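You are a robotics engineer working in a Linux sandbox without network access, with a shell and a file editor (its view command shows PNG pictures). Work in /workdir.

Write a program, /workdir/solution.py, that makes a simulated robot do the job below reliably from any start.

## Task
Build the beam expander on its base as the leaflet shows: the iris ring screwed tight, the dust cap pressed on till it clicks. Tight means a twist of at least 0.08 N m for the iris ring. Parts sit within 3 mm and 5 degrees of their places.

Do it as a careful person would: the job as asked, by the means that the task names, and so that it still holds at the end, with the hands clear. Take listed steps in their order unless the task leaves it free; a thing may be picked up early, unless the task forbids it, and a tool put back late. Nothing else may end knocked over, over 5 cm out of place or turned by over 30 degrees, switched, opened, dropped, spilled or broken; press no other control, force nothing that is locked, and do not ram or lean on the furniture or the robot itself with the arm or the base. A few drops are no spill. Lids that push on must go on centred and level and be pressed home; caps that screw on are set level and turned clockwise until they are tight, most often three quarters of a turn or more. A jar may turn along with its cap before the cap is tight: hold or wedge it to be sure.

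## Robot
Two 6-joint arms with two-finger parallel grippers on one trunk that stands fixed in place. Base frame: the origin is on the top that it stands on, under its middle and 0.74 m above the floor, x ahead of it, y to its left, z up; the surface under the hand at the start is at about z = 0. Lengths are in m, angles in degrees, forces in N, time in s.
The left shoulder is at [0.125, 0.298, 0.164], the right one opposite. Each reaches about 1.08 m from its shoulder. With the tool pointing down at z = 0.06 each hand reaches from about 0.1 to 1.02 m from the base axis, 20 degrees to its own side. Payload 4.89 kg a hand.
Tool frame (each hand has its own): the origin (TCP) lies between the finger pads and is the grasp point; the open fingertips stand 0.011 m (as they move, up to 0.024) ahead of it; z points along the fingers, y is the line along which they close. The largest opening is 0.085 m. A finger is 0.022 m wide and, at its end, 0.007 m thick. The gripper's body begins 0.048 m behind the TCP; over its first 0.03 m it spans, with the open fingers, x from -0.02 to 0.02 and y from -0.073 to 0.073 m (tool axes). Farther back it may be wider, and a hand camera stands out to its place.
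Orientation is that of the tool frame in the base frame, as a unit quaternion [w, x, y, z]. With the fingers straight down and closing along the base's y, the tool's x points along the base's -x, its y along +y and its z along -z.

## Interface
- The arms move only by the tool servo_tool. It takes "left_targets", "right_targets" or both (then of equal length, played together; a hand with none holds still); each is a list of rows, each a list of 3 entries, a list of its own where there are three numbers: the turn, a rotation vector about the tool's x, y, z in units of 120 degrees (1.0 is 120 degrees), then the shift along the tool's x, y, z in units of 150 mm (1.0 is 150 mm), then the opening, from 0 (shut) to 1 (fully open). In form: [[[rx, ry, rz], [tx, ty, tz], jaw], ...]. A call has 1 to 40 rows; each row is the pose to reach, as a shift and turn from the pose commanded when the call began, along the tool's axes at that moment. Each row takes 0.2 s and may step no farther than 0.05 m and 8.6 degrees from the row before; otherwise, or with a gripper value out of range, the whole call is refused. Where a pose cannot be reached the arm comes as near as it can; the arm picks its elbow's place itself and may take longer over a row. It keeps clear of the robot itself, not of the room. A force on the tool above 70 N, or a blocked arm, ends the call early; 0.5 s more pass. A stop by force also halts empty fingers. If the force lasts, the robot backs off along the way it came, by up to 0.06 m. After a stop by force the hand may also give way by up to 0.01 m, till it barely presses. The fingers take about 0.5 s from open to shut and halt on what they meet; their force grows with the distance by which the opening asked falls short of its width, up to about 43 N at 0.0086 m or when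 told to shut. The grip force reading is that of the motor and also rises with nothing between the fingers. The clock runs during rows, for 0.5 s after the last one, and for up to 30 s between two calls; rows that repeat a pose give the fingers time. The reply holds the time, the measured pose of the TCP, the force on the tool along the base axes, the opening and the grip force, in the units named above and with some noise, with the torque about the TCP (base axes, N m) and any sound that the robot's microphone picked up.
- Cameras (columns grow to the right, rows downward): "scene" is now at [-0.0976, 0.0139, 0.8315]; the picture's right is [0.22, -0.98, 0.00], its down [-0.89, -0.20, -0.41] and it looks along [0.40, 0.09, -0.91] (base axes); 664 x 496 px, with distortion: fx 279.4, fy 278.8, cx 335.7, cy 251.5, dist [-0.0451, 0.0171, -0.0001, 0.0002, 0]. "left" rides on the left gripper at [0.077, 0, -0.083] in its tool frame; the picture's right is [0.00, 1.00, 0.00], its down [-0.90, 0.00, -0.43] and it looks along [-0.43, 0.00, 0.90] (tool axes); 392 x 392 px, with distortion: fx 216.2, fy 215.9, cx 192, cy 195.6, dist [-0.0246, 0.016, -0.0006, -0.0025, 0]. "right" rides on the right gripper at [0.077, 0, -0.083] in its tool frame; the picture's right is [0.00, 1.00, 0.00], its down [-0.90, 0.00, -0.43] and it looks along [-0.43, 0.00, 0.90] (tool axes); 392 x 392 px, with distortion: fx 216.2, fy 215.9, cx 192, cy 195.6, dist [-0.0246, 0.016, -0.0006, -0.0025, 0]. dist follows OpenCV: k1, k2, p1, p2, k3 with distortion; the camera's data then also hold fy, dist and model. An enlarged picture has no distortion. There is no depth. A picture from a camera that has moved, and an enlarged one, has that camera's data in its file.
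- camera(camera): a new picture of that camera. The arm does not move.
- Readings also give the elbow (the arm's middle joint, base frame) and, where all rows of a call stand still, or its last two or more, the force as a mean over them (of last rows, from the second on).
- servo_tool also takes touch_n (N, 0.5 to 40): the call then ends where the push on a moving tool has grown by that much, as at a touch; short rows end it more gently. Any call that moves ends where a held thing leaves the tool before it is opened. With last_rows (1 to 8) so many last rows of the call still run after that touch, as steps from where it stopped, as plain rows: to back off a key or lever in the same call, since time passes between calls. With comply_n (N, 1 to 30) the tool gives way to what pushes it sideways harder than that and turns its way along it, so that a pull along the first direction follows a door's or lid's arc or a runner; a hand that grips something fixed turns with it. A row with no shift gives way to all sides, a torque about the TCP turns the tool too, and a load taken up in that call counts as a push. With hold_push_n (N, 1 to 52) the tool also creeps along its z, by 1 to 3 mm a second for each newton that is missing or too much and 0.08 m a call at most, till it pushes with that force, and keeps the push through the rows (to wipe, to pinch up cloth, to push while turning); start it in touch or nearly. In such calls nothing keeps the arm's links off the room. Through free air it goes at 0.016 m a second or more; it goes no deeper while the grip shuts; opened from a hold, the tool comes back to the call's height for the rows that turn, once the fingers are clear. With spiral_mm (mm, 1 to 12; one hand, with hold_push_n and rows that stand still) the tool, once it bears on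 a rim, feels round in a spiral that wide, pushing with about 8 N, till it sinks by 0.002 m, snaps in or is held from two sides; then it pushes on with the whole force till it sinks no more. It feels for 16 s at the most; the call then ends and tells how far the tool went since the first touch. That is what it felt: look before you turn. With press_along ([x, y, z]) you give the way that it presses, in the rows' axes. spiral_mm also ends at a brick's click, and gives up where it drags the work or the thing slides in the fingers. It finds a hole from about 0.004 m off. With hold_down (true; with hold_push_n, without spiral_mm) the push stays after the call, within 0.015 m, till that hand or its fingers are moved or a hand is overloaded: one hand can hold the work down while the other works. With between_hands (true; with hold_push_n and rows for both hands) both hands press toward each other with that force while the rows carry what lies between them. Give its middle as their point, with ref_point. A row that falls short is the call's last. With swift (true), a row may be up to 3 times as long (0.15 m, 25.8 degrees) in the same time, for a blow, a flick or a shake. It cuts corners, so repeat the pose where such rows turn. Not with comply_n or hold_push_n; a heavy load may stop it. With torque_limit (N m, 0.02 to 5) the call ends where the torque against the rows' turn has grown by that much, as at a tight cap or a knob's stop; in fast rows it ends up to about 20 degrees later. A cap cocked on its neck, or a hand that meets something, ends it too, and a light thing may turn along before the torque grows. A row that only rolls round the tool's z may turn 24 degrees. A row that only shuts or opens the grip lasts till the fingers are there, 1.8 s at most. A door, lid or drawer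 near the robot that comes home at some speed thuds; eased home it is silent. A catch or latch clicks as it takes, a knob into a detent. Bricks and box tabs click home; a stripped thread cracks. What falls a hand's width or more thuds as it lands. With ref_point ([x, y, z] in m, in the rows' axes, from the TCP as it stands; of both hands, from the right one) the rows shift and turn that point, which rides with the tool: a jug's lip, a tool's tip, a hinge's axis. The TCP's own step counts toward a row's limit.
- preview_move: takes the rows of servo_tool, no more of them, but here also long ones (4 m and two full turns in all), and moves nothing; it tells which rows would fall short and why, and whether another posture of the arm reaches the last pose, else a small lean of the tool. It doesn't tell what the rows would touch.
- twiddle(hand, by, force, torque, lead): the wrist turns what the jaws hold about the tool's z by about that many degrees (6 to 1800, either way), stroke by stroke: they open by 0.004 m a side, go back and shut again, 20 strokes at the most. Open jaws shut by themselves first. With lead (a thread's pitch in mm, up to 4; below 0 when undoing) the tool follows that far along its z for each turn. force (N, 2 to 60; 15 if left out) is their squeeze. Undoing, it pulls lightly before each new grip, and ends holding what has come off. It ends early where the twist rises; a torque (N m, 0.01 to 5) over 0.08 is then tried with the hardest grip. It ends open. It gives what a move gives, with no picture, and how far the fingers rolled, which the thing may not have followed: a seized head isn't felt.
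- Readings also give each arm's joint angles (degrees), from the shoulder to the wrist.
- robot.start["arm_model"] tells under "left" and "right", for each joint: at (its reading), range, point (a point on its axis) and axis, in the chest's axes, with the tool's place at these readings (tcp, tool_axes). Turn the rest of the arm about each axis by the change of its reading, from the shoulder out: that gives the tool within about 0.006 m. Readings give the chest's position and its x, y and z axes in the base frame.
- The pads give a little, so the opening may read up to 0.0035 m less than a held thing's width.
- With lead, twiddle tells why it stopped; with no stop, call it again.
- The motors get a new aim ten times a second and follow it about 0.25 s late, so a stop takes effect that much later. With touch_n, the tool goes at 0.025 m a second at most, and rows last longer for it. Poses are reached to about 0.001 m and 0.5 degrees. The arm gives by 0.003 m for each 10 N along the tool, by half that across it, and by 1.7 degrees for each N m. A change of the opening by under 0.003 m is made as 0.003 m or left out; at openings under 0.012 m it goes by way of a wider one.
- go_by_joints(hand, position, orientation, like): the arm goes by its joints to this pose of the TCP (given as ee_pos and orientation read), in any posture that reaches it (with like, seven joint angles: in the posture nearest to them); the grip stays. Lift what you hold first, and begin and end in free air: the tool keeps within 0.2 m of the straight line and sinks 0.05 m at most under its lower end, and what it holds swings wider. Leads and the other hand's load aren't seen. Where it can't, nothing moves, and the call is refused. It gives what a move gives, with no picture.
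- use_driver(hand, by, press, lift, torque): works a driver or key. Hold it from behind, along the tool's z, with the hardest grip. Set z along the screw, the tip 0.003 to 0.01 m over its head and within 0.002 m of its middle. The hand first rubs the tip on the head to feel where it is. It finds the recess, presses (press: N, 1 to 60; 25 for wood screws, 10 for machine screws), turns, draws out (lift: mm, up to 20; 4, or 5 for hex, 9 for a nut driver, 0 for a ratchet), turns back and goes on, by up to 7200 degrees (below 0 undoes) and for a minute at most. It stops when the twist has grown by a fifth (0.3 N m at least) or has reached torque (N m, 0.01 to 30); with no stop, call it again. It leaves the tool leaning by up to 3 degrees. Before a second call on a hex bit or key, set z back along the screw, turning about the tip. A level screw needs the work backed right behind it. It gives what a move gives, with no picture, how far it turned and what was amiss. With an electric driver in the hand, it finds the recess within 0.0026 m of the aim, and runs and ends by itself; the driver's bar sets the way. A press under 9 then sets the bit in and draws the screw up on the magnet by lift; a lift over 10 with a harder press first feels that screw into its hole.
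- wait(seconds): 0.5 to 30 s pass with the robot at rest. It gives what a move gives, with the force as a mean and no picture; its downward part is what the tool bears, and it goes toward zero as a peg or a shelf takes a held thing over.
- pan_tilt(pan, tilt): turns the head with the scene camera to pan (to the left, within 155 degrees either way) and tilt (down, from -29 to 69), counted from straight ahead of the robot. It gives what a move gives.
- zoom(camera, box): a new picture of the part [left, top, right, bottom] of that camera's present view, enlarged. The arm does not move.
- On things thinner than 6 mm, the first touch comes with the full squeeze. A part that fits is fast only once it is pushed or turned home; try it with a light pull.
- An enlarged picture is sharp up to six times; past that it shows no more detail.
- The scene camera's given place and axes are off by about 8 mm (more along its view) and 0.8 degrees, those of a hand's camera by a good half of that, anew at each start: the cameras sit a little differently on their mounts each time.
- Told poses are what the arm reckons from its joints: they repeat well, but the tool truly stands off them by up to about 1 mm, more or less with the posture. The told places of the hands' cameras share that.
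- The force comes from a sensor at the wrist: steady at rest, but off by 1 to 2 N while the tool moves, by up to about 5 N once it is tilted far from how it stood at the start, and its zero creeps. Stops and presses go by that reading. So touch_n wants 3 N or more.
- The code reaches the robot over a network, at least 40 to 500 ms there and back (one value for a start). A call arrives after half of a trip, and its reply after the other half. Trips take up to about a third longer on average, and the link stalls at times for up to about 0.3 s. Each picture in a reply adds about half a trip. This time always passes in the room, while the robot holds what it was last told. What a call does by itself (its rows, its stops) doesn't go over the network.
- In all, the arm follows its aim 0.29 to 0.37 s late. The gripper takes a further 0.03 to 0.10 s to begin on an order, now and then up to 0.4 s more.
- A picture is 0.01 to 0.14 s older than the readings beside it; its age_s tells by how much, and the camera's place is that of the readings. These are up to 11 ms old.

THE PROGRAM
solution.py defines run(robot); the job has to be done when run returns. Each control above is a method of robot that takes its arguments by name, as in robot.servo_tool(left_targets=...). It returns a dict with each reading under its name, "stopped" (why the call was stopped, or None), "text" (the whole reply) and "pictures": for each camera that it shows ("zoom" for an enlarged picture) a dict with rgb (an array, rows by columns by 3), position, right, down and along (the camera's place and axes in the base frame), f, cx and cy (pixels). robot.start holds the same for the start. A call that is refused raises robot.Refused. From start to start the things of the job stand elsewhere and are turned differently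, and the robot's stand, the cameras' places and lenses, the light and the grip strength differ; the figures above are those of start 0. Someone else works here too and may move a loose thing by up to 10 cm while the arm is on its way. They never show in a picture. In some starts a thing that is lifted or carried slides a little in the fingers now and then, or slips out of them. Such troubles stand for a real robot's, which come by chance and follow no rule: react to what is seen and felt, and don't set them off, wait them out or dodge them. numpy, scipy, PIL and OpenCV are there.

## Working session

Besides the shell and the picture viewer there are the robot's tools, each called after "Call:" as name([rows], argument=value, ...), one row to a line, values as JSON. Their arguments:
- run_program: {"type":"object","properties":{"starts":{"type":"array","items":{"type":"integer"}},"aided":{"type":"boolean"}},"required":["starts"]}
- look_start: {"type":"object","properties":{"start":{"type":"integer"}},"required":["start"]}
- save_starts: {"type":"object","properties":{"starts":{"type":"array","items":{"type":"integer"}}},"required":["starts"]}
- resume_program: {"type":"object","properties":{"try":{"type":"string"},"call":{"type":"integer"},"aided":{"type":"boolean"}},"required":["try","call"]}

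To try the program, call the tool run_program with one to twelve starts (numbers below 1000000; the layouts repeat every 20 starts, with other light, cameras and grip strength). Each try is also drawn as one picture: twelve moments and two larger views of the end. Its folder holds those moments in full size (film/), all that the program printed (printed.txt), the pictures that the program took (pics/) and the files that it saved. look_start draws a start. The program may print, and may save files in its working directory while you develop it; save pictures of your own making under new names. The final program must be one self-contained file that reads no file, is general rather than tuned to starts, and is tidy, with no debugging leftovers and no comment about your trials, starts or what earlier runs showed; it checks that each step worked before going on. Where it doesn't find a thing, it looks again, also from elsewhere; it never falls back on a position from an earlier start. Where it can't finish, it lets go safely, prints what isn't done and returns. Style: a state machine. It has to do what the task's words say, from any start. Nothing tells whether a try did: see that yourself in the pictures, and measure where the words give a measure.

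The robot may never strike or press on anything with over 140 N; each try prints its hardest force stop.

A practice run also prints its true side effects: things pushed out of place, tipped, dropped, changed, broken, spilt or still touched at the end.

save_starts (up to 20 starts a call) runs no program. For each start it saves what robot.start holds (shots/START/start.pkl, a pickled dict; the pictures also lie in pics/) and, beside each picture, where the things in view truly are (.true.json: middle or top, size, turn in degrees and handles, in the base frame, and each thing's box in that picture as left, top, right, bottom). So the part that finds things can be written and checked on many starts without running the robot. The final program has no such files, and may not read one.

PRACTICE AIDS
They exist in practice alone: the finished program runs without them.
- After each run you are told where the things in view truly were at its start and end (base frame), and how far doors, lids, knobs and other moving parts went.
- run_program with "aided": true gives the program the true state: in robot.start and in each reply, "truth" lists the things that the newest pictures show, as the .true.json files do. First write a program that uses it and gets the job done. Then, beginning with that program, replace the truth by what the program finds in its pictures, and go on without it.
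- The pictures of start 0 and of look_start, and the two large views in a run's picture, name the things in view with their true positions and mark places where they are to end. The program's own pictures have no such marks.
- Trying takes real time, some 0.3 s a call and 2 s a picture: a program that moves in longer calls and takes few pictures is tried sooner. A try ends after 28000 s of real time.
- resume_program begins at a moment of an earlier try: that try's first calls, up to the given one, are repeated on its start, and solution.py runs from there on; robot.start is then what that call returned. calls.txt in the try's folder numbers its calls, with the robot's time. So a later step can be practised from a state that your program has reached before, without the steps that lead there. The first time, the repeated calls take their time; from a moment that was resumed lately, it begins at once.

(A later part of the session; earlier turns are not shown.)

```bash
cd /workdir/dev; cat p00_head.py p10_geom.py p20_shapes.py p30_vision.py
```

```text
"""Build the beam expander that the leaflet shows.

Lengths are in mm and angles in degrees; poses are 4x4 matrices in the base frame.
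The head camera finds the parts roughly.  Each hand camera is calibrated on the base,
and then measures, by fitting the parts' edges, a part on the table, the same part
in the fingers and the place where it goes.  Touch tells when a part is home.
"""
from collections import Counter
from contextlib import suppress
from dataclasses import dataclass
from enum import Enum, auto

import cv2
import numpy as np
from scipy import ndimage
from scipy.optimize import least_squares
from scipy.signal import find_peaks
from scipy.spatial.transform import Rotation


# ---------------------------------------------------------------- geometry

X, Y, Z = np.eye(3)


def rot(axis, degrees):
    return Rotation.from_rotvec(np.multiply(axis, degrees), degrees=True).as_matrix()


def rotvec(R):
    return Rotation.from_matrix(R).as_rotvec(degrees=True)


def frame(p=(0, 0, 0), R=np.eye(3)):
    T = np.eye(4)
    T[:3, :3], T[:3, 3] = R, p
    return T


def upright(p, yaw=0.0):
    return frame(p, rot(Z, yaw))


def inverse(T):
    return frame(-T[:3, :3].T @ T[:3, 3], T[:3, :3].T)


def apply(T, points):
    return np.asarray(points, float) @ T[:3, :3].T + T[:3, 3]


def shifted(T, step):
    return frame(T[:3, 3] + step, T[:3, :3])


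def turned(T, R, pivot):
    """T turned by R about a point, both given in the base frame."""
    return frame(pivot - R @ pivot, R) @ T


def nudged(T, twist):
    """T moved along, then turned about its own axes."""
    return T @ frame(twist[:3], rot(twist[3:], 1))


def unit(v):
    return v / np.maximum(np.linalg.norm(v, axis=-1, keepdims=True), 1e-9)


def wrap(angle, period=360.0):
    return (angle + period / 2) % period - period / 2


def heading(v):
    return np.degrees(np.arctan2(v[1], v[0]))


def yaw_of(T):
    return heading(T[:3, 0])


def lean_of(T):
    return np.degrees(np.arccos(np.clip(T[2, 2], -1, 1)))


def apart(A, B):
    """Level distance between two poses."""
    return np.linalg.norm(A[:2, 3] - B[:2, 3])


def turn_onto(a, b):
    """The smallest rotation that takes direction a to direction b."""
    return Rotation.align_vectors([b], [a])[0].as_matrix()


def pointing_down(p, yaw, tilt=0.0):
    """A tool pose.  At yaw 0 the camera looks along +x; tilt turns its view towards the nadir."""
    return frame(p, rot(Z, yaw) @ np.diag([-1.0, 1.0, -1.0]) @ rot(Y, tilt))


def tool_yaw(T):
    return heading(T[:3, 1]) - 90


def tool_tilt(T):
    return np.degrees(np.arctan2(T[2, 0], -T[2, 2]))


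def facing(point, spot, yaw, tilt=0.0):
    """The tool pose that has the point at a spot of the tool's frame."""
    return pointing_down(point, yaw, tilt) @ frame(-np.array(spot, float))


# ---------------------------------------------------------------- part shapes

class Shape:
    """A part as solids less bores, with its edges.  It stands on z = 0, centred on the z axis."""

    def __init__(self, width, height, depth=None):
        self.width, self.height, self.depth = width, height, depth or width
        self.solids, self.bores, self.walls = [], [], []
        self.points, self.tangents, self.hull = np.zeros((3, 0, 3))

    def _edge(self, points, tangents):
        self.points = np.vstack([self.points, points])
        self.tangents = np.vstack([self.tangents, np.broadcast_to(tangents, points.shape)])

    def _line(self, a, b):
        count = int(np.linalg.norm(b - a) / 1.5)
        self._edge(a + np.outer((np.arange(count) + 0.5) / count, b - a), unit(b - a))

    def turned(self, profile, at=(0, 0), bore=False, edges=None):
        """Add or bore out a body of revolution; profile lists (z, radius), edges those that show."""
        zs, rs = np.array(profile, float).T

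        def inside(P):
            return np.hypot(P[..., 0] - at[0], P[..., 1] - at[1]) < np.interp(P[..., 2], zs, rs, 0, 0)

        (self.bores if bore else self.solids).append(inside)
        for k, (z, r) in enumerate(profile):
            a = np.linspace(0, 2 * np.pi, int(np.clip(4 * r, 28, 80)), endpoint=False)
            radial = np.c_[np.cos(a), np.sin(a), 0 * a]
            self.hull = np.vstack([self.hull, radial * r + [*at, z]])
            if edges is None or k in edges:
                self._edge(radial * r + [*at, z], np.cross(Z, radial))
        if not bore:
            self.walls += [(np.array(at, float), r0, z0, z1)
                           for (z0, r0), (z1, r1) in zip(profile, profile[1:]) if r0 == r1]
        return self

    def boxed(self, half_x, half_y, corner, z0, z1):
        """Add a block with bevelled corners."""
        def inside(P):
            x, y = half_x - np.abs(P[..., 0]), half_y - np.abs(P[..., 1])
            return (np.minimum(x, y) > 0) & (x + y > corner) & (P[..., 2] > z0) & (P[..., 2] < z1)

        self.solids.append(inside)
        sides = [[[s * half_x, t * (half_y - corner), 0] for t in (-1, 1)] for s in (-1, 1)]
        sides += [[[t * (half_x - corner), s * half_y, 0] for t in (-1, 1)] for s in (-1, 1)]
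        for ends in np.array(sides, float):
            self.hull = np.vstack([self.hull, ends + z0 * Z, ends + z1 * Z])
            for z in (z0, z1):
                self._line(*(ends + z * Z))
            for end in ends:
                self._line(end + z0 * Z, end + z1 * Z)
        return self

    def inside(self, P):
        found = np.any([solid(P) for solid in self.solids], axis=0)
        if self.bores and found.any():
            found[found] = ~np.any([bore(P[found]) for bore in self.bores], axis=0)
        return found

    def hides(self, points, eye):
        """Which points, given like eye in this shape's frame, the shape hides from eye."""
        rays = unit(eye - points)
        low = np.array([-self.width / 2, -self.depth / 2, 0])
        with np.errstate(divide="ignore", invalid="ignore"):
            ends = np.array([low - points, self.height * Z - low - points]) / rays
        near, far = np.maximum(ends.min(0).max(1), 0.35), ends.max(0).min(1)
        hit = far > near
        steps = near[hit, None] + (far - near)[hit, None] * np.linspace(0, 1, 40) ** 1.5
        hit[hit] = self.inside(points[hit, None] + steps[..., None] * rays[hit, None]).any(1)
        return hit

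    def outline(self, eye):
        """Points and tangents of the edges, and of the round walls' outlines, that eye sees."""
        points, tangents = [self.points], [self.tangents]
        for at, r, z0, z1 in self.walls:
            away = np.linalg.norm(eye[:2] - at)
            if away > 1.2 * r:
                zs = np.linspace(z0, z1, int(np.clip((z1 - z0) / 1.5, 2, 40)) + 2)[1:-1]
                for side in (-1, 1):
                    a = np.radians(heading(eye[:2] - at)) + side * np.arccos(r / away)
                    points.append(np.outer(zs, Z) + [*(at + r * np.array([np.cos(a), np.sin(a)])), 0])
                    tangents.append(np.tile(Z, (len(zs), 1)))
        points, tangents = np.vstack(points), np.vstack(tangents)
        seen = ~self.hides(points, eye)
        return points[seen], tangents[seen]


class Assembly:
    """Several shapes, each at its pose, taken as one."""

    def __init__(self, members):
        self.members = members
        self.height = max(T[2, 3] + shape.height for shape, T in members)

    def hides(self, points, eye, but=None):
        hidden = np.zeros(len(points), bool)
        for k, (shape, T) in enumerate(self.members):
            if k != but:
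                hidden[~hidden] = shape.hides(apply(inverse(T), points[~hidden]), apply(inverse(T), eye))
        return hidden

    def outline(self, eye):
        pieces = []
        for k, (shape, T) in enumerate(self.members):
            points, tangents = shape.outline(apply(inverse(T), eye))
            points = apply(T, points)
            seen = ~self.hides(points, eye, but=k)
            pieces.append((points[seen], tangents[seen] @ T[:3, :3].T))
        return tuple(np.concatenate(column) for column in zip(*pieces))


def block(width, depth, height):
    shape = Shape(width, height, depth)
    shape.solids.append(lambda P: np.ones(P.shape[:-1], bool))
    return shape


def fingertip(opening):
    """How far the fingertips stand ahead of the TCP."""
    return np.sqrt(57.5 ** 2 - (opening / 2 - 5.5) ** 2) - 33


def fingers(opening):
    """What the fingers hide from the hand's camera, in the tool's frame."""
    tip, members = fingertip(opening), []
    for side in (-1, 1):
        for width, inner, outer, start, end in ((23, -0.4, 7.5, 38, -0.5), (16, 7, 14, 38, 5), (32, 0, 40, 60, 37)):
            members.append((block(width, outer - inner, start - end),
                            frame((0, side * (opening + inner + outer) / 2, tip - start))))
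    return Assembly(members)


ROD_HOLES = [(15, 15), (-15, 15), (-15, -15), (15, -15)]
FIBRE_TIP = (37, 0, 33)
BASE_POSTS = [(0, 56, 12), (0, 28, 54), (24, 12, 45), (38, 7, 40)]     # x, radius, top
STAND_HOLES = [(-51, 0), (-17, 0), (17, 0), (51, 0)]


def stand_shape():
    shape = Shape(136, 26, 36).boxed(68, 18, 2, 0, 25.95)
    for at in STAND_HOLES:
        shape.turned([(4, 3.9), (26, 3.9)], at, bore=True, edges=[1])
    return shape


def base_shape():
    shape = Shape(110, 54).turned([(0, 55), (12, 55)], edges=[]).boxed(20.25, 20.25, 2, 12, 53.95)
    shape.walls = []
    for at in ROD_HOLES:
        shape.turned([(26, 3.13), (53.3, 3.13), (54, 3.85)], at, bore=True, edges=[1, 2])
    return shape.turned([(49, 12.85), (53.2, 12.85), (54, 13.65)], bore=True)


def plate_shape(end_plate):
    shape = Shape(40.6, 19.7 if end_plate else 12.7).boxed(20.22, 20.22, 1.25, 0, 12.65)
    for at in ROD_HOLES:
        shape.turned([(0, 4.3), (1.2, 3.13), (12, 3.13), (12.7, 3.85)], at, bore=True)
    if end_plate:
        shape.turned([(12.6, 12.87), (19.1, 12.87), (19.7, 12.27)], edges=[1, 2])
        return shape.turned([(0, 9.85), (19.7, 9.85)], bore=True)
    return shape.turned([(0, 10), (7.6, 10), (7.6, 12.85), (12, 12.85), (12.7, 13.55)], bore=True, edges=[0, 1, 3, 4])


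def cell_shape():
    shape = Shape(25.4, 14).turned([(0, 11.9), (0.8, 12.7), (13.2, 12.7), (14, 11.9)])
    return shape.turned([(0, 9.45), (3, 9.45)], bore=True, edges=[0]).turned([(11, 9.45), (14, 9.45)], bore=True, edges=[1])


def tube_shape(height):
    shape = Shape(30.5, height).turned([(0, 15), (0.25, 15.24), (height - 0.3, 15.24), (height, 14.94)], edges=[1, 2])
    return shape.turned([(0, 13.6), (0.6, 13), (height - 0.6, 13), (height, 13.6)], bore=True, edges=[1, 2, 3])


def iris_shape():
    shape = Shape(34, 21).turned([(0, 16.6), (14, 16.6)]).turned([(14, 13), (20, 13), (21, 12)])
    return shape.turned([(0, 13.5), (9, 13.5), (9, 10.3), (18.5, 10.3), (18.5, 3.7), (19.3, 3.7), (19.3, 10.4), (21, 10.4)],
                        bore=True, edges=[2, 3, 5, 7])


def cap_shape():
    shape = Shape(31.6, 13).turned([(0, 15.5), (0.3, 15.8), (12, 15.8), (13, 14.8)], edges=[1, 2, 3])
    return shape.turned([(0, 14), (1, 13.2), (11, 13.2)], bore=True)


def rod_shape():
    return Shape(6, 125).turned([(0, 2.1), (0.9, 3), (124.1, 3), (125, 2.1)], edges=[1, 2, 3])


ROD_HEAD = Shape(6, 125).turned([(119, 3), (124.1, 3), (125, 2.1)], edges=[1, 2])


# ---------------------------------------------------------------- pictures and edge fitting

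CAMERA_MOUNT = frame((77, 0, -82.7), np.array([Y, [-0.9026, 0, -0.4305], [-0.4305, 0, 0.9026]]).T)
CAMERA_MOUNT[:3, :3] = Rotation.from_matrix(CAMERA_MOUNT[:3, :3]).as_matrix()
LIFTED_SHADOWS = 255 * (np.arange(256, dtype=np.float32) / 255 + 0.01) ** 0.6
GOOD_FIT, SEATED_FIT, CLEAR_FIT = 0.45, 0.5, 0.6


def camera_pose(picture):
    axes = np.array([picture["right"], picture["down"], picture["along"]]).T
    return frame(1000 * np.array(picture["position"]), Rotation.from_matrix(axes).as_matrix())


class View:
    """An enlarged picture (a pinhole camera) with the true pose of its camera."""

    def __init__(self, picture, camera, tool=None):
        self.rgb, self.camera, self.tool = picture["rgb"], camera, tool
        self.f, self.centre = picture["f"], np.array([picture["cx"], picture["cy"]])
        self.size = np.array(self.rgb.shape[1::-1])
        self._slopes = {}

    def project(self, points):
        q = (points - self.camera[:3, 3]) @ self.camera[:3, :3]
        return self.centre + self.f * q[..., :2] / np.maximum(q[..., 2:], 1)

    def rays(self, pixels):
        d = (np.asarray(pixels, float) - self.centre) / self.f
        return unit(np.concatenate([d, np.ones_like(d[..., :1])], -1) @ self.camera[:3, :3].T)

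    def at_height(self, pixels, z):
        d = self.rays(pixels)
        return self.camera[:3, 3] + d * (z - self.camera[2, 3]) / d[..., 2:]

    def scale(self, point):
        """Pixels per mm at a point."""
        return self.f / ((point - self.camera[:3, 3]) @ self.camera[:3, 2])

    def holds(self, pixels, margin=3):
        return np.all((pixels > margin) & (pixels < self.size - 1 - margin), axis=-1)

    def sample(self, image, pixels):
        flat = pixels.reshape(-1, 2).astype(np.float32)
        rows = np.vstack([flat, np.zeros((-len(flat) % 1024, 2), np.float32)]).reshape(-1, 1024, 2)
        values = cv2.remap(image, rows, None, cv2.INTER_LINEAR)
        return values.reshape(-1, *image.shape[2:])[:len(flat)].reshape(pixels.shape[:-1] + image.shape[2:])

    def contrast(self, pixels, normals, blur):
        """How much of an edge runs across the normals at these pixels, from 0 to 1."""
        if blur not in self._slopes:
            tensor = np.zeros(self.rgb.shape, np.float32)
            for channel in cv2.split(self.rgb):
                smooth = cv2.GaussianBlur(LIFTED_SHADOWS[channel], (0, 0), blur)
                gx, gy = (cv2.Sobel(smooth, cv2.CV_32F, *order, scale=1 / 8) for order in ((1, 0), (0, 1)))
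                for k, product in enumerate((gx * gx, gx * gy, gy * gy)):
                    tensor[..., k] += product / 3
            grain = np.sqrt(np.percentile(tensor[::2, ::2, 0] + tensor[::2, ::2, 2], 30))
            self._slopes[blur] = tensor, 3 * grain + 2 / blur
        tensor, soft = self._slopes[blur]
        t = self.sample(tensor, pixels)
        nx, ny = normals[..., 0], normals[..., 1]
        across = t[..., 0] * nx * nx + 2 * t[..., 1] * nx * ny + t[..., 2] * ny * ny
        along = t[..., 0] + t[..., 2] - across
        slope = np.sqrt(np.maximum(across - 2 * along, 0))
        return slope / (slope + soft)


@dataclass
class Edges:
    """The edge points of a shape that a view shows, in the shape's frame."""
    view: View
    points: np.ndarray
    tangents: np.ndarray

    def pixels(self, T):
        return self.view.project(apply(T, self.points))

    def normals(self, T):
        step = unit(self.view.project(apply(T, self.points + 0.1 * self.tangents)) - self.pixels(T))
        return np.c_[-step[:, 1], step[:, 0]]

    def find(self, T, reach):
        """For each point: the offset (px) of the nearest clear edge in the picture, its weight, the normal."""
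        normals = self.normals(T)
        blur = 1.0 if reach < 4 else 1.6
        offsets = np.arange(-np.ceil(2.2 * reach), np.ceil(2.2 * reach) + 0.1, 0.5)
        line = self.pixels(T)[:, None] + offsets[:, None] * normals[:, None]
        side = (normals[:, ::-1] * [1, -1])[:, None]
        profile = np.mean([self.view.contrast(line + s * side, normals[:, None], blur) for s in (-1.5, 0, 1.5)], 0)
        before, here, after = profile[:, :-2], profile[:, 1:-1], profile[:, 2:]
        peaks = offsets[1:-1] + 0.25 * (after - before) / np.maximum(2 * here - before - after, 1e-6)
        worth = np.where((here > before) & (here >= after), here ** 2 * np.exp(-0.5 * (peaks / reach) ** 2), 0)
        best = (np.arange(len(worth)), worth.argmax(1))
        return np.where(worth[best] > 0, peaks[best], 0), worth[best], normals


def visible_edges(view, shape, T, screens=()):
    """screens are (shape, pose) pairs that may stand between the camera and the shape."""
    eye = view.camera[:3, 3]
    points, tangents = shape.outline(apply(inverse(T), eye))
    world = apply(T, points)
    seen = view.holds(view.project(world))
    for screen, S in screens:
        seen[seen] = ~screen.hides(apply(inverse(S), world[seen]), apply(inverse(S), eye))
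    return Edges(view, points[seen], tangents[seen])


@dataclass
class Fit:
    pose: np.ndarray
    score: float = 0.0


def edge_score(edges, T):
    """The share of the points that lie on an edge of the picture."""
    if len(edges.points) < 12:
        return 0.0
    near = max(1.3, 0.22 * edges.view.scale(apply(T, edges.points.mean(0))))
    offsets, weights, _ = edges.find(T, 1.15 * near)
    return float(np.mean((np.abs(offsets) < near) * np.minimum(weights / 0.2, 1)))


def refine(views, shape, T, spread, screens=(), pivot=None, prior=None, yaw=0.0):
    """Pull pose T onto the pictures' edges.

    spread is how far the pose may be from prior, along and about upright axes that are turned by yaw
    (0 holds one fixed).  It turns about the point of its own axis at the height pivot.
    """
    pivot = Z * (shape.height if pivot is None else pivot)
    prior = T if prior is None else prior
    axes, spread = rot(Z, yaw), np.array(spread, float)
    free = np.flatnonzero(spread)

    def moved(T, twist):
        return shifted(turned(T, rot(axes @ twist[3:], 1), apply(T, pivot)), axes @ twist[:3])

    for k, reach in enumerate((6, 4, 3, 2, 1.5, 1.2)):
        if k % 3 == 0:
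            sets = [visible_edges(view, shape, T, screens) for view in views]
            if sum(len(edges.points) for edges in sets) < 12:
                return Fit(T)
            sets = [edges for edges in sets if len(edges.points)]
        for _ in range(2):
            drift = np.r_[(apply(T, pivot) - apply(prior, pivot)) @ axes, rotvec(T[:3, :3] @ prior[:3, :3].T) @ axes]
            normal_matrix, pull = np.diag(spread[free] ** -2), -drift[free] / spread[free] ** 2
            for edges in sets:
                offsets, weights, normals = edges.find(T, reach)
                here = edges.pixels(T)
                J = np.array([((edges.pixels(moved(T, 0.01 * np.eye(6)[i])) - here) * normals).sum(1)
                              for i in free]).T / 0.01
                normal_matrix += J.T @ (J * weights[:, None]) / 4
                pull += J.T @ (offsets * weights) / 4
            twist = np.zeros(6)
            twist[free] = np.linalg.solve(normal_matrix, pull)
            T = moved(T, twist)
    return Fit(T, min(edge_score(edges, T) for edges in sets))


def search(view, shape, guesses, span, screens=(), keep=3):
    """The best few poses among the guesses, each slid level by up to span."""
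    found = []
    for T in guesses:
        edges = visible_edges(view, shape, T, screens)
        if len(edges.points) < 12:
            continue
        pick = slice(None, None, 1 + len(edges.points) // 160)
        here, normals = edges.pixels(T)[pick], edges.normals(T)[pick]
        slides = np.array([edges.pixels(shifted(T, step))[pick] - here for step in (X, Y)])
        step = 3 / view.scale(apply(T, edges.points.mean(0)))
        ticks = step * np.arange(-np.ceil(span / step), np.ceil(span / step) + 1)
        grid = np.stack(np.meshgrid(ticks, ticks, indexing="ij"), -1)
        scores = view.contrast(here + np.tensordot(grid, slides, 1), normals, 1.6).mean(-1)
        for i, j in np.argwhere(scores == ndimage.maximum_filter(scores, 3)):
            found.append((scores[i, j], T, grid[i, j]))
    found.sort(key=lambda entry: -entry[0])
    return [shifted(T, (*slide, 0)) for _, T, slide in found[:keep]]


def locate(view, shape, guesses, span, spread, screens=(), **options):
    """Search near the guesses, refine the best poses and return the one that fits best."""
    fits = [refine([view], shape, T, spread, screens, **options) for T in search(view, shape, guesses, span, screens)]
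    return max(fits, key=lambda fit: fit.score, default=Fit(guesses[0]))
```

```bash
cd /workdir/dev; cat p35_kit.py p36_survey.py
```

```text
# ---------------------------------------------------------------- the kit

UPRIGHT, LYING, UPSIDE_DOWN = 0, 90, 180


@dataclass(frozen=True, eq=False)
class Kind:
    """A sort of part and the way it is put on."""
    name: str
    shape: Shape
    colour: str
    low: float = 2.0         # how far above its underside the fingertips stay
    entry: float = 0.0       # how far above its seat it first meets what guides it
    tilts: tuple = (0,)      # the tool's tilts with which it can be seated
    square: bool = False
    proud: float = 0.0       # how far above its seat it rests before it is fastened

    @property
    def radius(self):
        return self.shape.width * (0.68 if self.square else 0.5)

    def reversed(self, pose):
        """The pose of such a part in the same place, end for end."""
        return pose @ frame(self.shape.height * Z, rot(Y, 180))

    def resting(self, at, yaw=0.0, pitch=UPRIGHT, floor=0.0):
        """The pose of such a part with its middle over a point."""
        middle = floor + (self.shape.width if pitch == LYING else self.shape.height) / 2
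        return upright((*at[:2], middle), yaw) @ frame(R=rot(Y, pitch)) @ frame(-self.shape.height / 2 * Z)


BASE = Kind("base", base_shape(), "any", square=True)
STAND = Kind("rod stand", stand_shape(), "pale", square=True)
GREEN = Kind("green lens cell", cell_shape(), "green", low=6, entry=5)
GOLD = Kind("gold waveplate cell", cell_shape(), "yellow", low=9.5, entry=5)
PURPLE = Kind("purple lens cell", cell_shape(), "purple", low=6.5, entry=5)
SHORT_TUBE = Kind("short lens tube", tube_shape(15), "black", low=5, entry=10)
LONG_TUBE = Kind("long lens tube", tube_shape(30), "black", low=22, entry=10)
ROD = Kind("cage rod", rod_shape(), "pale", low=97, entry=28, tilts=(0, 15, 30, 55))
RED = Kind("red cage plate", plate_shape(False), "red", entry=82, tilts=(43,), square=True)
BLUE = Kind("blue cage plate", plate_shape(False), "blue", low=2.5, entry=40, square=True)
SILVER = Kind("silver end plate", plate_shape(True), "pale", low=2.5, entry=12, square=True)
IRIS = Kind("iris ring", iris_shape(), "plain", low=4, entry=7, proud=3.1)
CAP = Kind("dust cap", cap_shape(), "yellow", low=3, entry=7, proud=1.5)
ONE_WAY = (RED, BLUE, SILVER, IRIS, CAP)        # of the others, either end may be up

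# The leaflet's steps: what goes on, and where its underside sits on the base.
STEPS = [(GREEN, (0, 0, 49)), (SHORT_TUBE, (0, 0, 54)), *[(ROD, (*at, 26)) for at in ROD_HOLES],
         (RED, (0, 0, 69)), (GOLD, (0, 0, 76.7)), (LONG_TUBE, (0, 0, 81.7)), (BLUE, (0, 0, 111.7)),
         (PURPLE, (0, 0, 119.4)), (SHORT_TUBE, (0, 0, 124.4)), (SILVER, (0, 0, 139.4)),
         (IRIS, (0, 0, 152.1)), (CAP, (0, 0, 166.1))]


@dataclass(eq=False)
class Part:
    kind: Kind
    pose: np.ndarray

    def middle(self):
        return apply(self.pose, self.kind.shape.height / 2 * Z)

    def heights(self):
        """How low and how high it reaches."""
        z = apply(self.pose, self.kind.shape.hull)[:, 2]
        return z.min(), z.max()

    def pitch(self):
        return 90 * round(lean_of(self.pose) / 90)

    def is_standing_rod(self):
        return self.kind is ROD and self.pitch() != LYING

    def spine(self):
        """The part as spheres along its axis."""
        height, radius = self.kind.shape.height, self.kind.radius
        count = int(np.ceil(height / max(radius, 10)))
        return np.c_[apply(self.pose, np.outer((np.arange(count) + 0.5) / count * height, Z)), np.full(count, radius)]

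    def posts(self):
        """The part as upright cylinders: (x, y, radius, top)."""
        if self.kind is STAND:
            return [(*apply(self.pose, x * X)[:2], 22, 27) for x in np.linspace(-54, 54, 7)]
        if self.pitch() != LYING:
            return [(*self.middle()[:2], self.kind.radius, self.heights()[1])]
        return [(x, y, r + 2, z + r) for x, y, z, r in self.spine()]


# ---------------------------------------------------------------- finding things on the table

PLAN_SCALE = 1.5
TABLE_COLOUR = np.array([0.40, 0.49, 0.51], np.float32)
HUES = {"red": (0, 18), "yellow": (45, 22), "green": (135, 30), "blue": (222, 20), "purple": (280, 30)}


def hsv(rgb):
    return cv2.split(cv2.cvtColor(rgb, cv2.COLOR_RGB2HSV))


def joined(views, lens, axes, size):
    """Views from one place, blended into the picture of a camera with this lens and these axes."""
    total = np.zeros((*size[::-1], 4), np.float32)
    for view in views:
        own = np.array([[view.f, 0, view.centre[0]], [0, view.f, view.centre[1]], [0, 0, 1]])
        weight = np.outer(*(np.bartlett(n) for n in view.size[::-1]))[..., None]
        total += cv2.warpPerspective(np.dstack([view.rgb * weight, weight]).astype(np.float32),
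                                     lens @ axes.T @ view.camera[:3, :3] @ np.linalg.inv(own), size)
    return cv2.convertScaleAbs(total[..., :3] / (total[..., 3:] + 1e-6))


class Plan(View):
    """Views from one place, joined into one that looks straight down on a stretch of the table."""

    def __init__(self, views, low, high):
        eye, axes = views[0].camera[:3, 3], np.array([-Y, -X, -Z]).T
        size = (PLAN_SCALE * np.subtract(high, low)[::-1]).astype(int)
        f, (cy, cx) = PLAN_SCALE * eye[2], PLAN_SCALE * (high - eye[:2])
        rgb = joined(views, np.array([[f, 0, cx], [0, f, cy], [0, 0, 1]]), axes, size)
        super().__init__(dict(rgb=rgb, f=f, cx=cx, cy=cy), frame(eye, axes))
        rgb = cv2.GaussianBlur(rgb / np.float32(255), (0, 0), 0.8)
        bare = self._bare(rgb)
        rgb *= self._evening_out(rgb, bare)
        self.masks = self._sort_colours(rgb)
        patches = cv2.findContours(ndimage.binary_opening(bare, iterations=3).astype(np.uint8),
                                   cv2.RETR_EXTERNAL, cv2.CHAIN_APPROX_SIMPLE)[0]
        self.table = max(patches, key=cv2.contourArea, default=np.zeros((1, 1, 2)))[:, 0]
        self.free = ndimage.binary_erosion(self._filled(self.table), iterations=int(10 * PLAN_SCALE))

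    @staticmethod
    def _bare(rgb):
        hue, strength, value = hsv(rgb)
        return (abs(hue - 190) < 35) & (abs(strength - 0.22) < 0.14) & (value > 0.2)

    def _evening_out(self, rgb, bare):
        """The gains that give the bare table the same colour everywhere, whatever the light."""
        light = np.dstack([cv2.resize(channel * bare, self.size // 24, interpolation=cv2.INTER_AREA)
                           for channel in (*cv2.split(rgb), np.float32(1))])
        light = cv2.GaussianBlur(light, (0, 0), 1.5) + 1e-3 * light.mean((0, 1)) + 1e-9
        return cv2.resize(TABLE_COLOUR * light[..., 3:] / light[..., :3], self.size)

    @staticmethod
    def _sort_colours(rgb):
        hue, strength, value = hsv(rgb)
        masks = {name: (strength > 0.42) & (value > 0.13) & (abs(wrap(hue - middle)) < half)
                 for name, (middle, half) in HUES.items()}
        vivid = ndimage.binary_dilation(np.any(list(masks.values()), 0), iterations=2)
        masks["black"] = ~vivid & (value < 0.29)
        masks["pale"] = ~vivid & (value >= 0.29) & (rgb[..., 0] > 0.93 * rgb[..., 2])
        masks["plain"] = masks["black"] | masks["pale"]
        masks["any"] = vivid | masks["plain"]
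        return {name: ndimage.binary_fill_holes(mask) for name, mask in masks.items()}

    def _filled(self, pixels):
        """The convex hull of some pixels, as a mask."""
        mask = np.zeros(self.size[::-1], np.uint8)
        if len(pixels):
            cv2.fillConvexPoly(mask, cv2.convexHull(np.round(np.clip(pixels, -1e4, 1e4)).astype(np.int32)), 1)
        return mask > 0

    def exclude(self, posts):
        """Look for no parts in what these posts cover."""
        ring = np.array([rot(Z, a) @ X for a in range(0, 360, 30)])
        for x, y, radius, top in posts:
            self.free &= ~self._filled(self.project(np.vstack([[x, y, z] + (radius + 3) * ring for z in (0, top)])))

    def shows(self, point):
        """Whether a point is in view over the free table."""
        pixel = self.project(point)
        return bool(self.holds(pixel) and self.free[int(pixel[1]), int(pixel[0])])

    def surroundings(self):
        """Posts for the wall along the table's far edge, and for the shelf on the bench to its left."""
        far, left, _ = self.at_height(self.table, 0).max(0) - 10
        return [(far + 1e5, 0, 1e5, 1e4)] + [(far - 110, left + y, 140, 400) for y in (150, 300)]

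    def leaflet(self):
        """Posts for the leaflet, which stands behind the work and leans back."""
        side, radius = int(150 * PLAN_SCALE), 16
        wide = cv2.morphologyEx(self.masks["any"].astype(np.uint8), cv2.MORPH_OPEN, np.ones((side // 2, side)),
                                borderType=cv2.BORDER_CONSTANT, borderValue=0)
        wide[int(self.project(380 * X)[1]):] = 0
        depth = wide.sum(0) / PLAN_SCALE
        posts = []
        for column in range(0, self.size[0], int(24 * PLAN_SCALE)):
            if depth[column] > 2 * radius:
                x, y, _ = self.at_height((column, np.flatnonzero(wide[:, column])[-1]), 0)
                posts += [(x + back, y, radius, min(2 * (back + radius), 270)) for back in range(radius, 170, 22)]
        return posts

    def spot(self, kind, pitch, count):
        """The likeliest few poses of a part, by its outline in its colour's mask."""
        shrink = 3
        mask, free = (cv2.resize(image.astype(np.float32), None, fx=1 / shrink, fy=1 / shrink,
                                 interpolation=cv2.INTER_AREA) for image in (self.masks[kind.colour], self.free))
        reach = int(max(kind.shape.width, kind.shape.height) * 0.7 * PLAN_SCALE / shrink) + 8
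        period = 180 if pitch == LYING or kind is STAND else 90 if kind.square and kind is not BASE else 1
        yaws, matches = np.arange(0, period, 3 if kind is ROD else 10), []
        for yaw in yaws:
            outline = reach - apply(kind.resting((0, 0), yaw, pitch), kind.shape.hull)[:, 1::-1] * PLAN_SCALE / shrink
            inner = cv2.fillConvexPoly(np.zeros((2 * reach + 1,) * 2, np.uint8),
                                       cv2.convexHull(np.round(outline).astype(np.int32)), 1)
            away = cv2.distanceTransform(1 - inner, cv2.DIST_L2, 3)
            outer = (away > 2) & (away < 6)
            matches.append(cv2.filter2D(mask, -1, inner / inner.sum() - outer / outer.sum()))
        match, best = np.max(matches, 0) * free, np.argmax(matches, 0)
        found = []
        while len(found) < count and match.max() > 0.4:
            row, column = np.unravel_index(match.argmax(), match.shape)
            T = kind.resting((0, 0), yaws[best[row, column]], pitch)
            at = self.at_height(shrink * np.array([column, row]) + (shrink - 1) / 2, Part(kind, T).middle()[2])
            found.append(shifted(T, at * [1, 1, 0]))
            cv2.circle(match, (int(column), int(row)), reach // 2, 0, -1)
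        return found

    def overlap(self, part):
        """How well the part's silhouette agrees with its colour's mask, from 0 to 1."""
        inner = self._filled(self.project(apply(part.pose, part.kind.shape.hull)))
        near = cv2.dilate(inner.astype(np.uint8), np.ones((21, 21))) > 0
        mask = self.masks[part.kind.colour]
        return (mask & inner).sum() / max((mask & near | inner).sum(), 1)

    def _along_mask(self, rod):
        """A lying rod's pose from its mask: its highlight would mislead the edges."""
        near = cv2.dilate(self._filled(self.project(apply(rod, ROD.shape.hull))).astype(np.uint8), np.ones((15, 15)))
        points = self.at_height(np.argwhere(self.masks[ROD.colour] & (near > 0))[:, ::-1], rod[2, 3])
        if len(points) < 10:
            return Fit(rod)
        middle = points.mean(0)
        along = np.linalg.svd(points - middle, full_matrices=False)[2][0]
        return Fit(ROD.resting(middle, heading(along), LYING, rod[2, 3] - ROD.radius), 1.0)

    def _fitted(self, kind, T):
        part = Part(kind, T)
        if kind is ROD:
            return self._along_mask(T)
        turns = range(0, 90, 6) if kind is BASE else (-5, 0, 5) if kind.square or part.pitch() == LYING else (0,)
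        poses = [T, kind.reversed(T)] if kind in ONE_WAY else [T]
        fits = [locate(self, kind.shape, [turned(pose, rot(Z, turn), part.middle()) for turn in turns], 8,
                       (4, 4, 0, 0, 0, 5), pivot=kind.shape.height / 2) for pose in poses]
        return max(fits, key=lambda fit: fit.score + 0.1 * fit.pose[2, 2])

    def recognise(self, kind, pitches, floor=lambda point: 0.0):
        """Parts that the plan may show, each with how well it does so."""
        found = []
        for pitch in pitches:
            for T in self.spot(kind, pitch, 6):
                middle = Part(kind, T).middle()
                T = shifted(T, (middle - self.camera[:3, 3]) * floor(middle) / (middle[2] - self.camera[2, 3]))
                fit = self._fitted(kind, T)
                part = Part(kind, fit.pose)
                found.append((fit.score * self.overlap(part) ** 2, part))
        return sorted(found, key=lambda entry: -entry[0])
```

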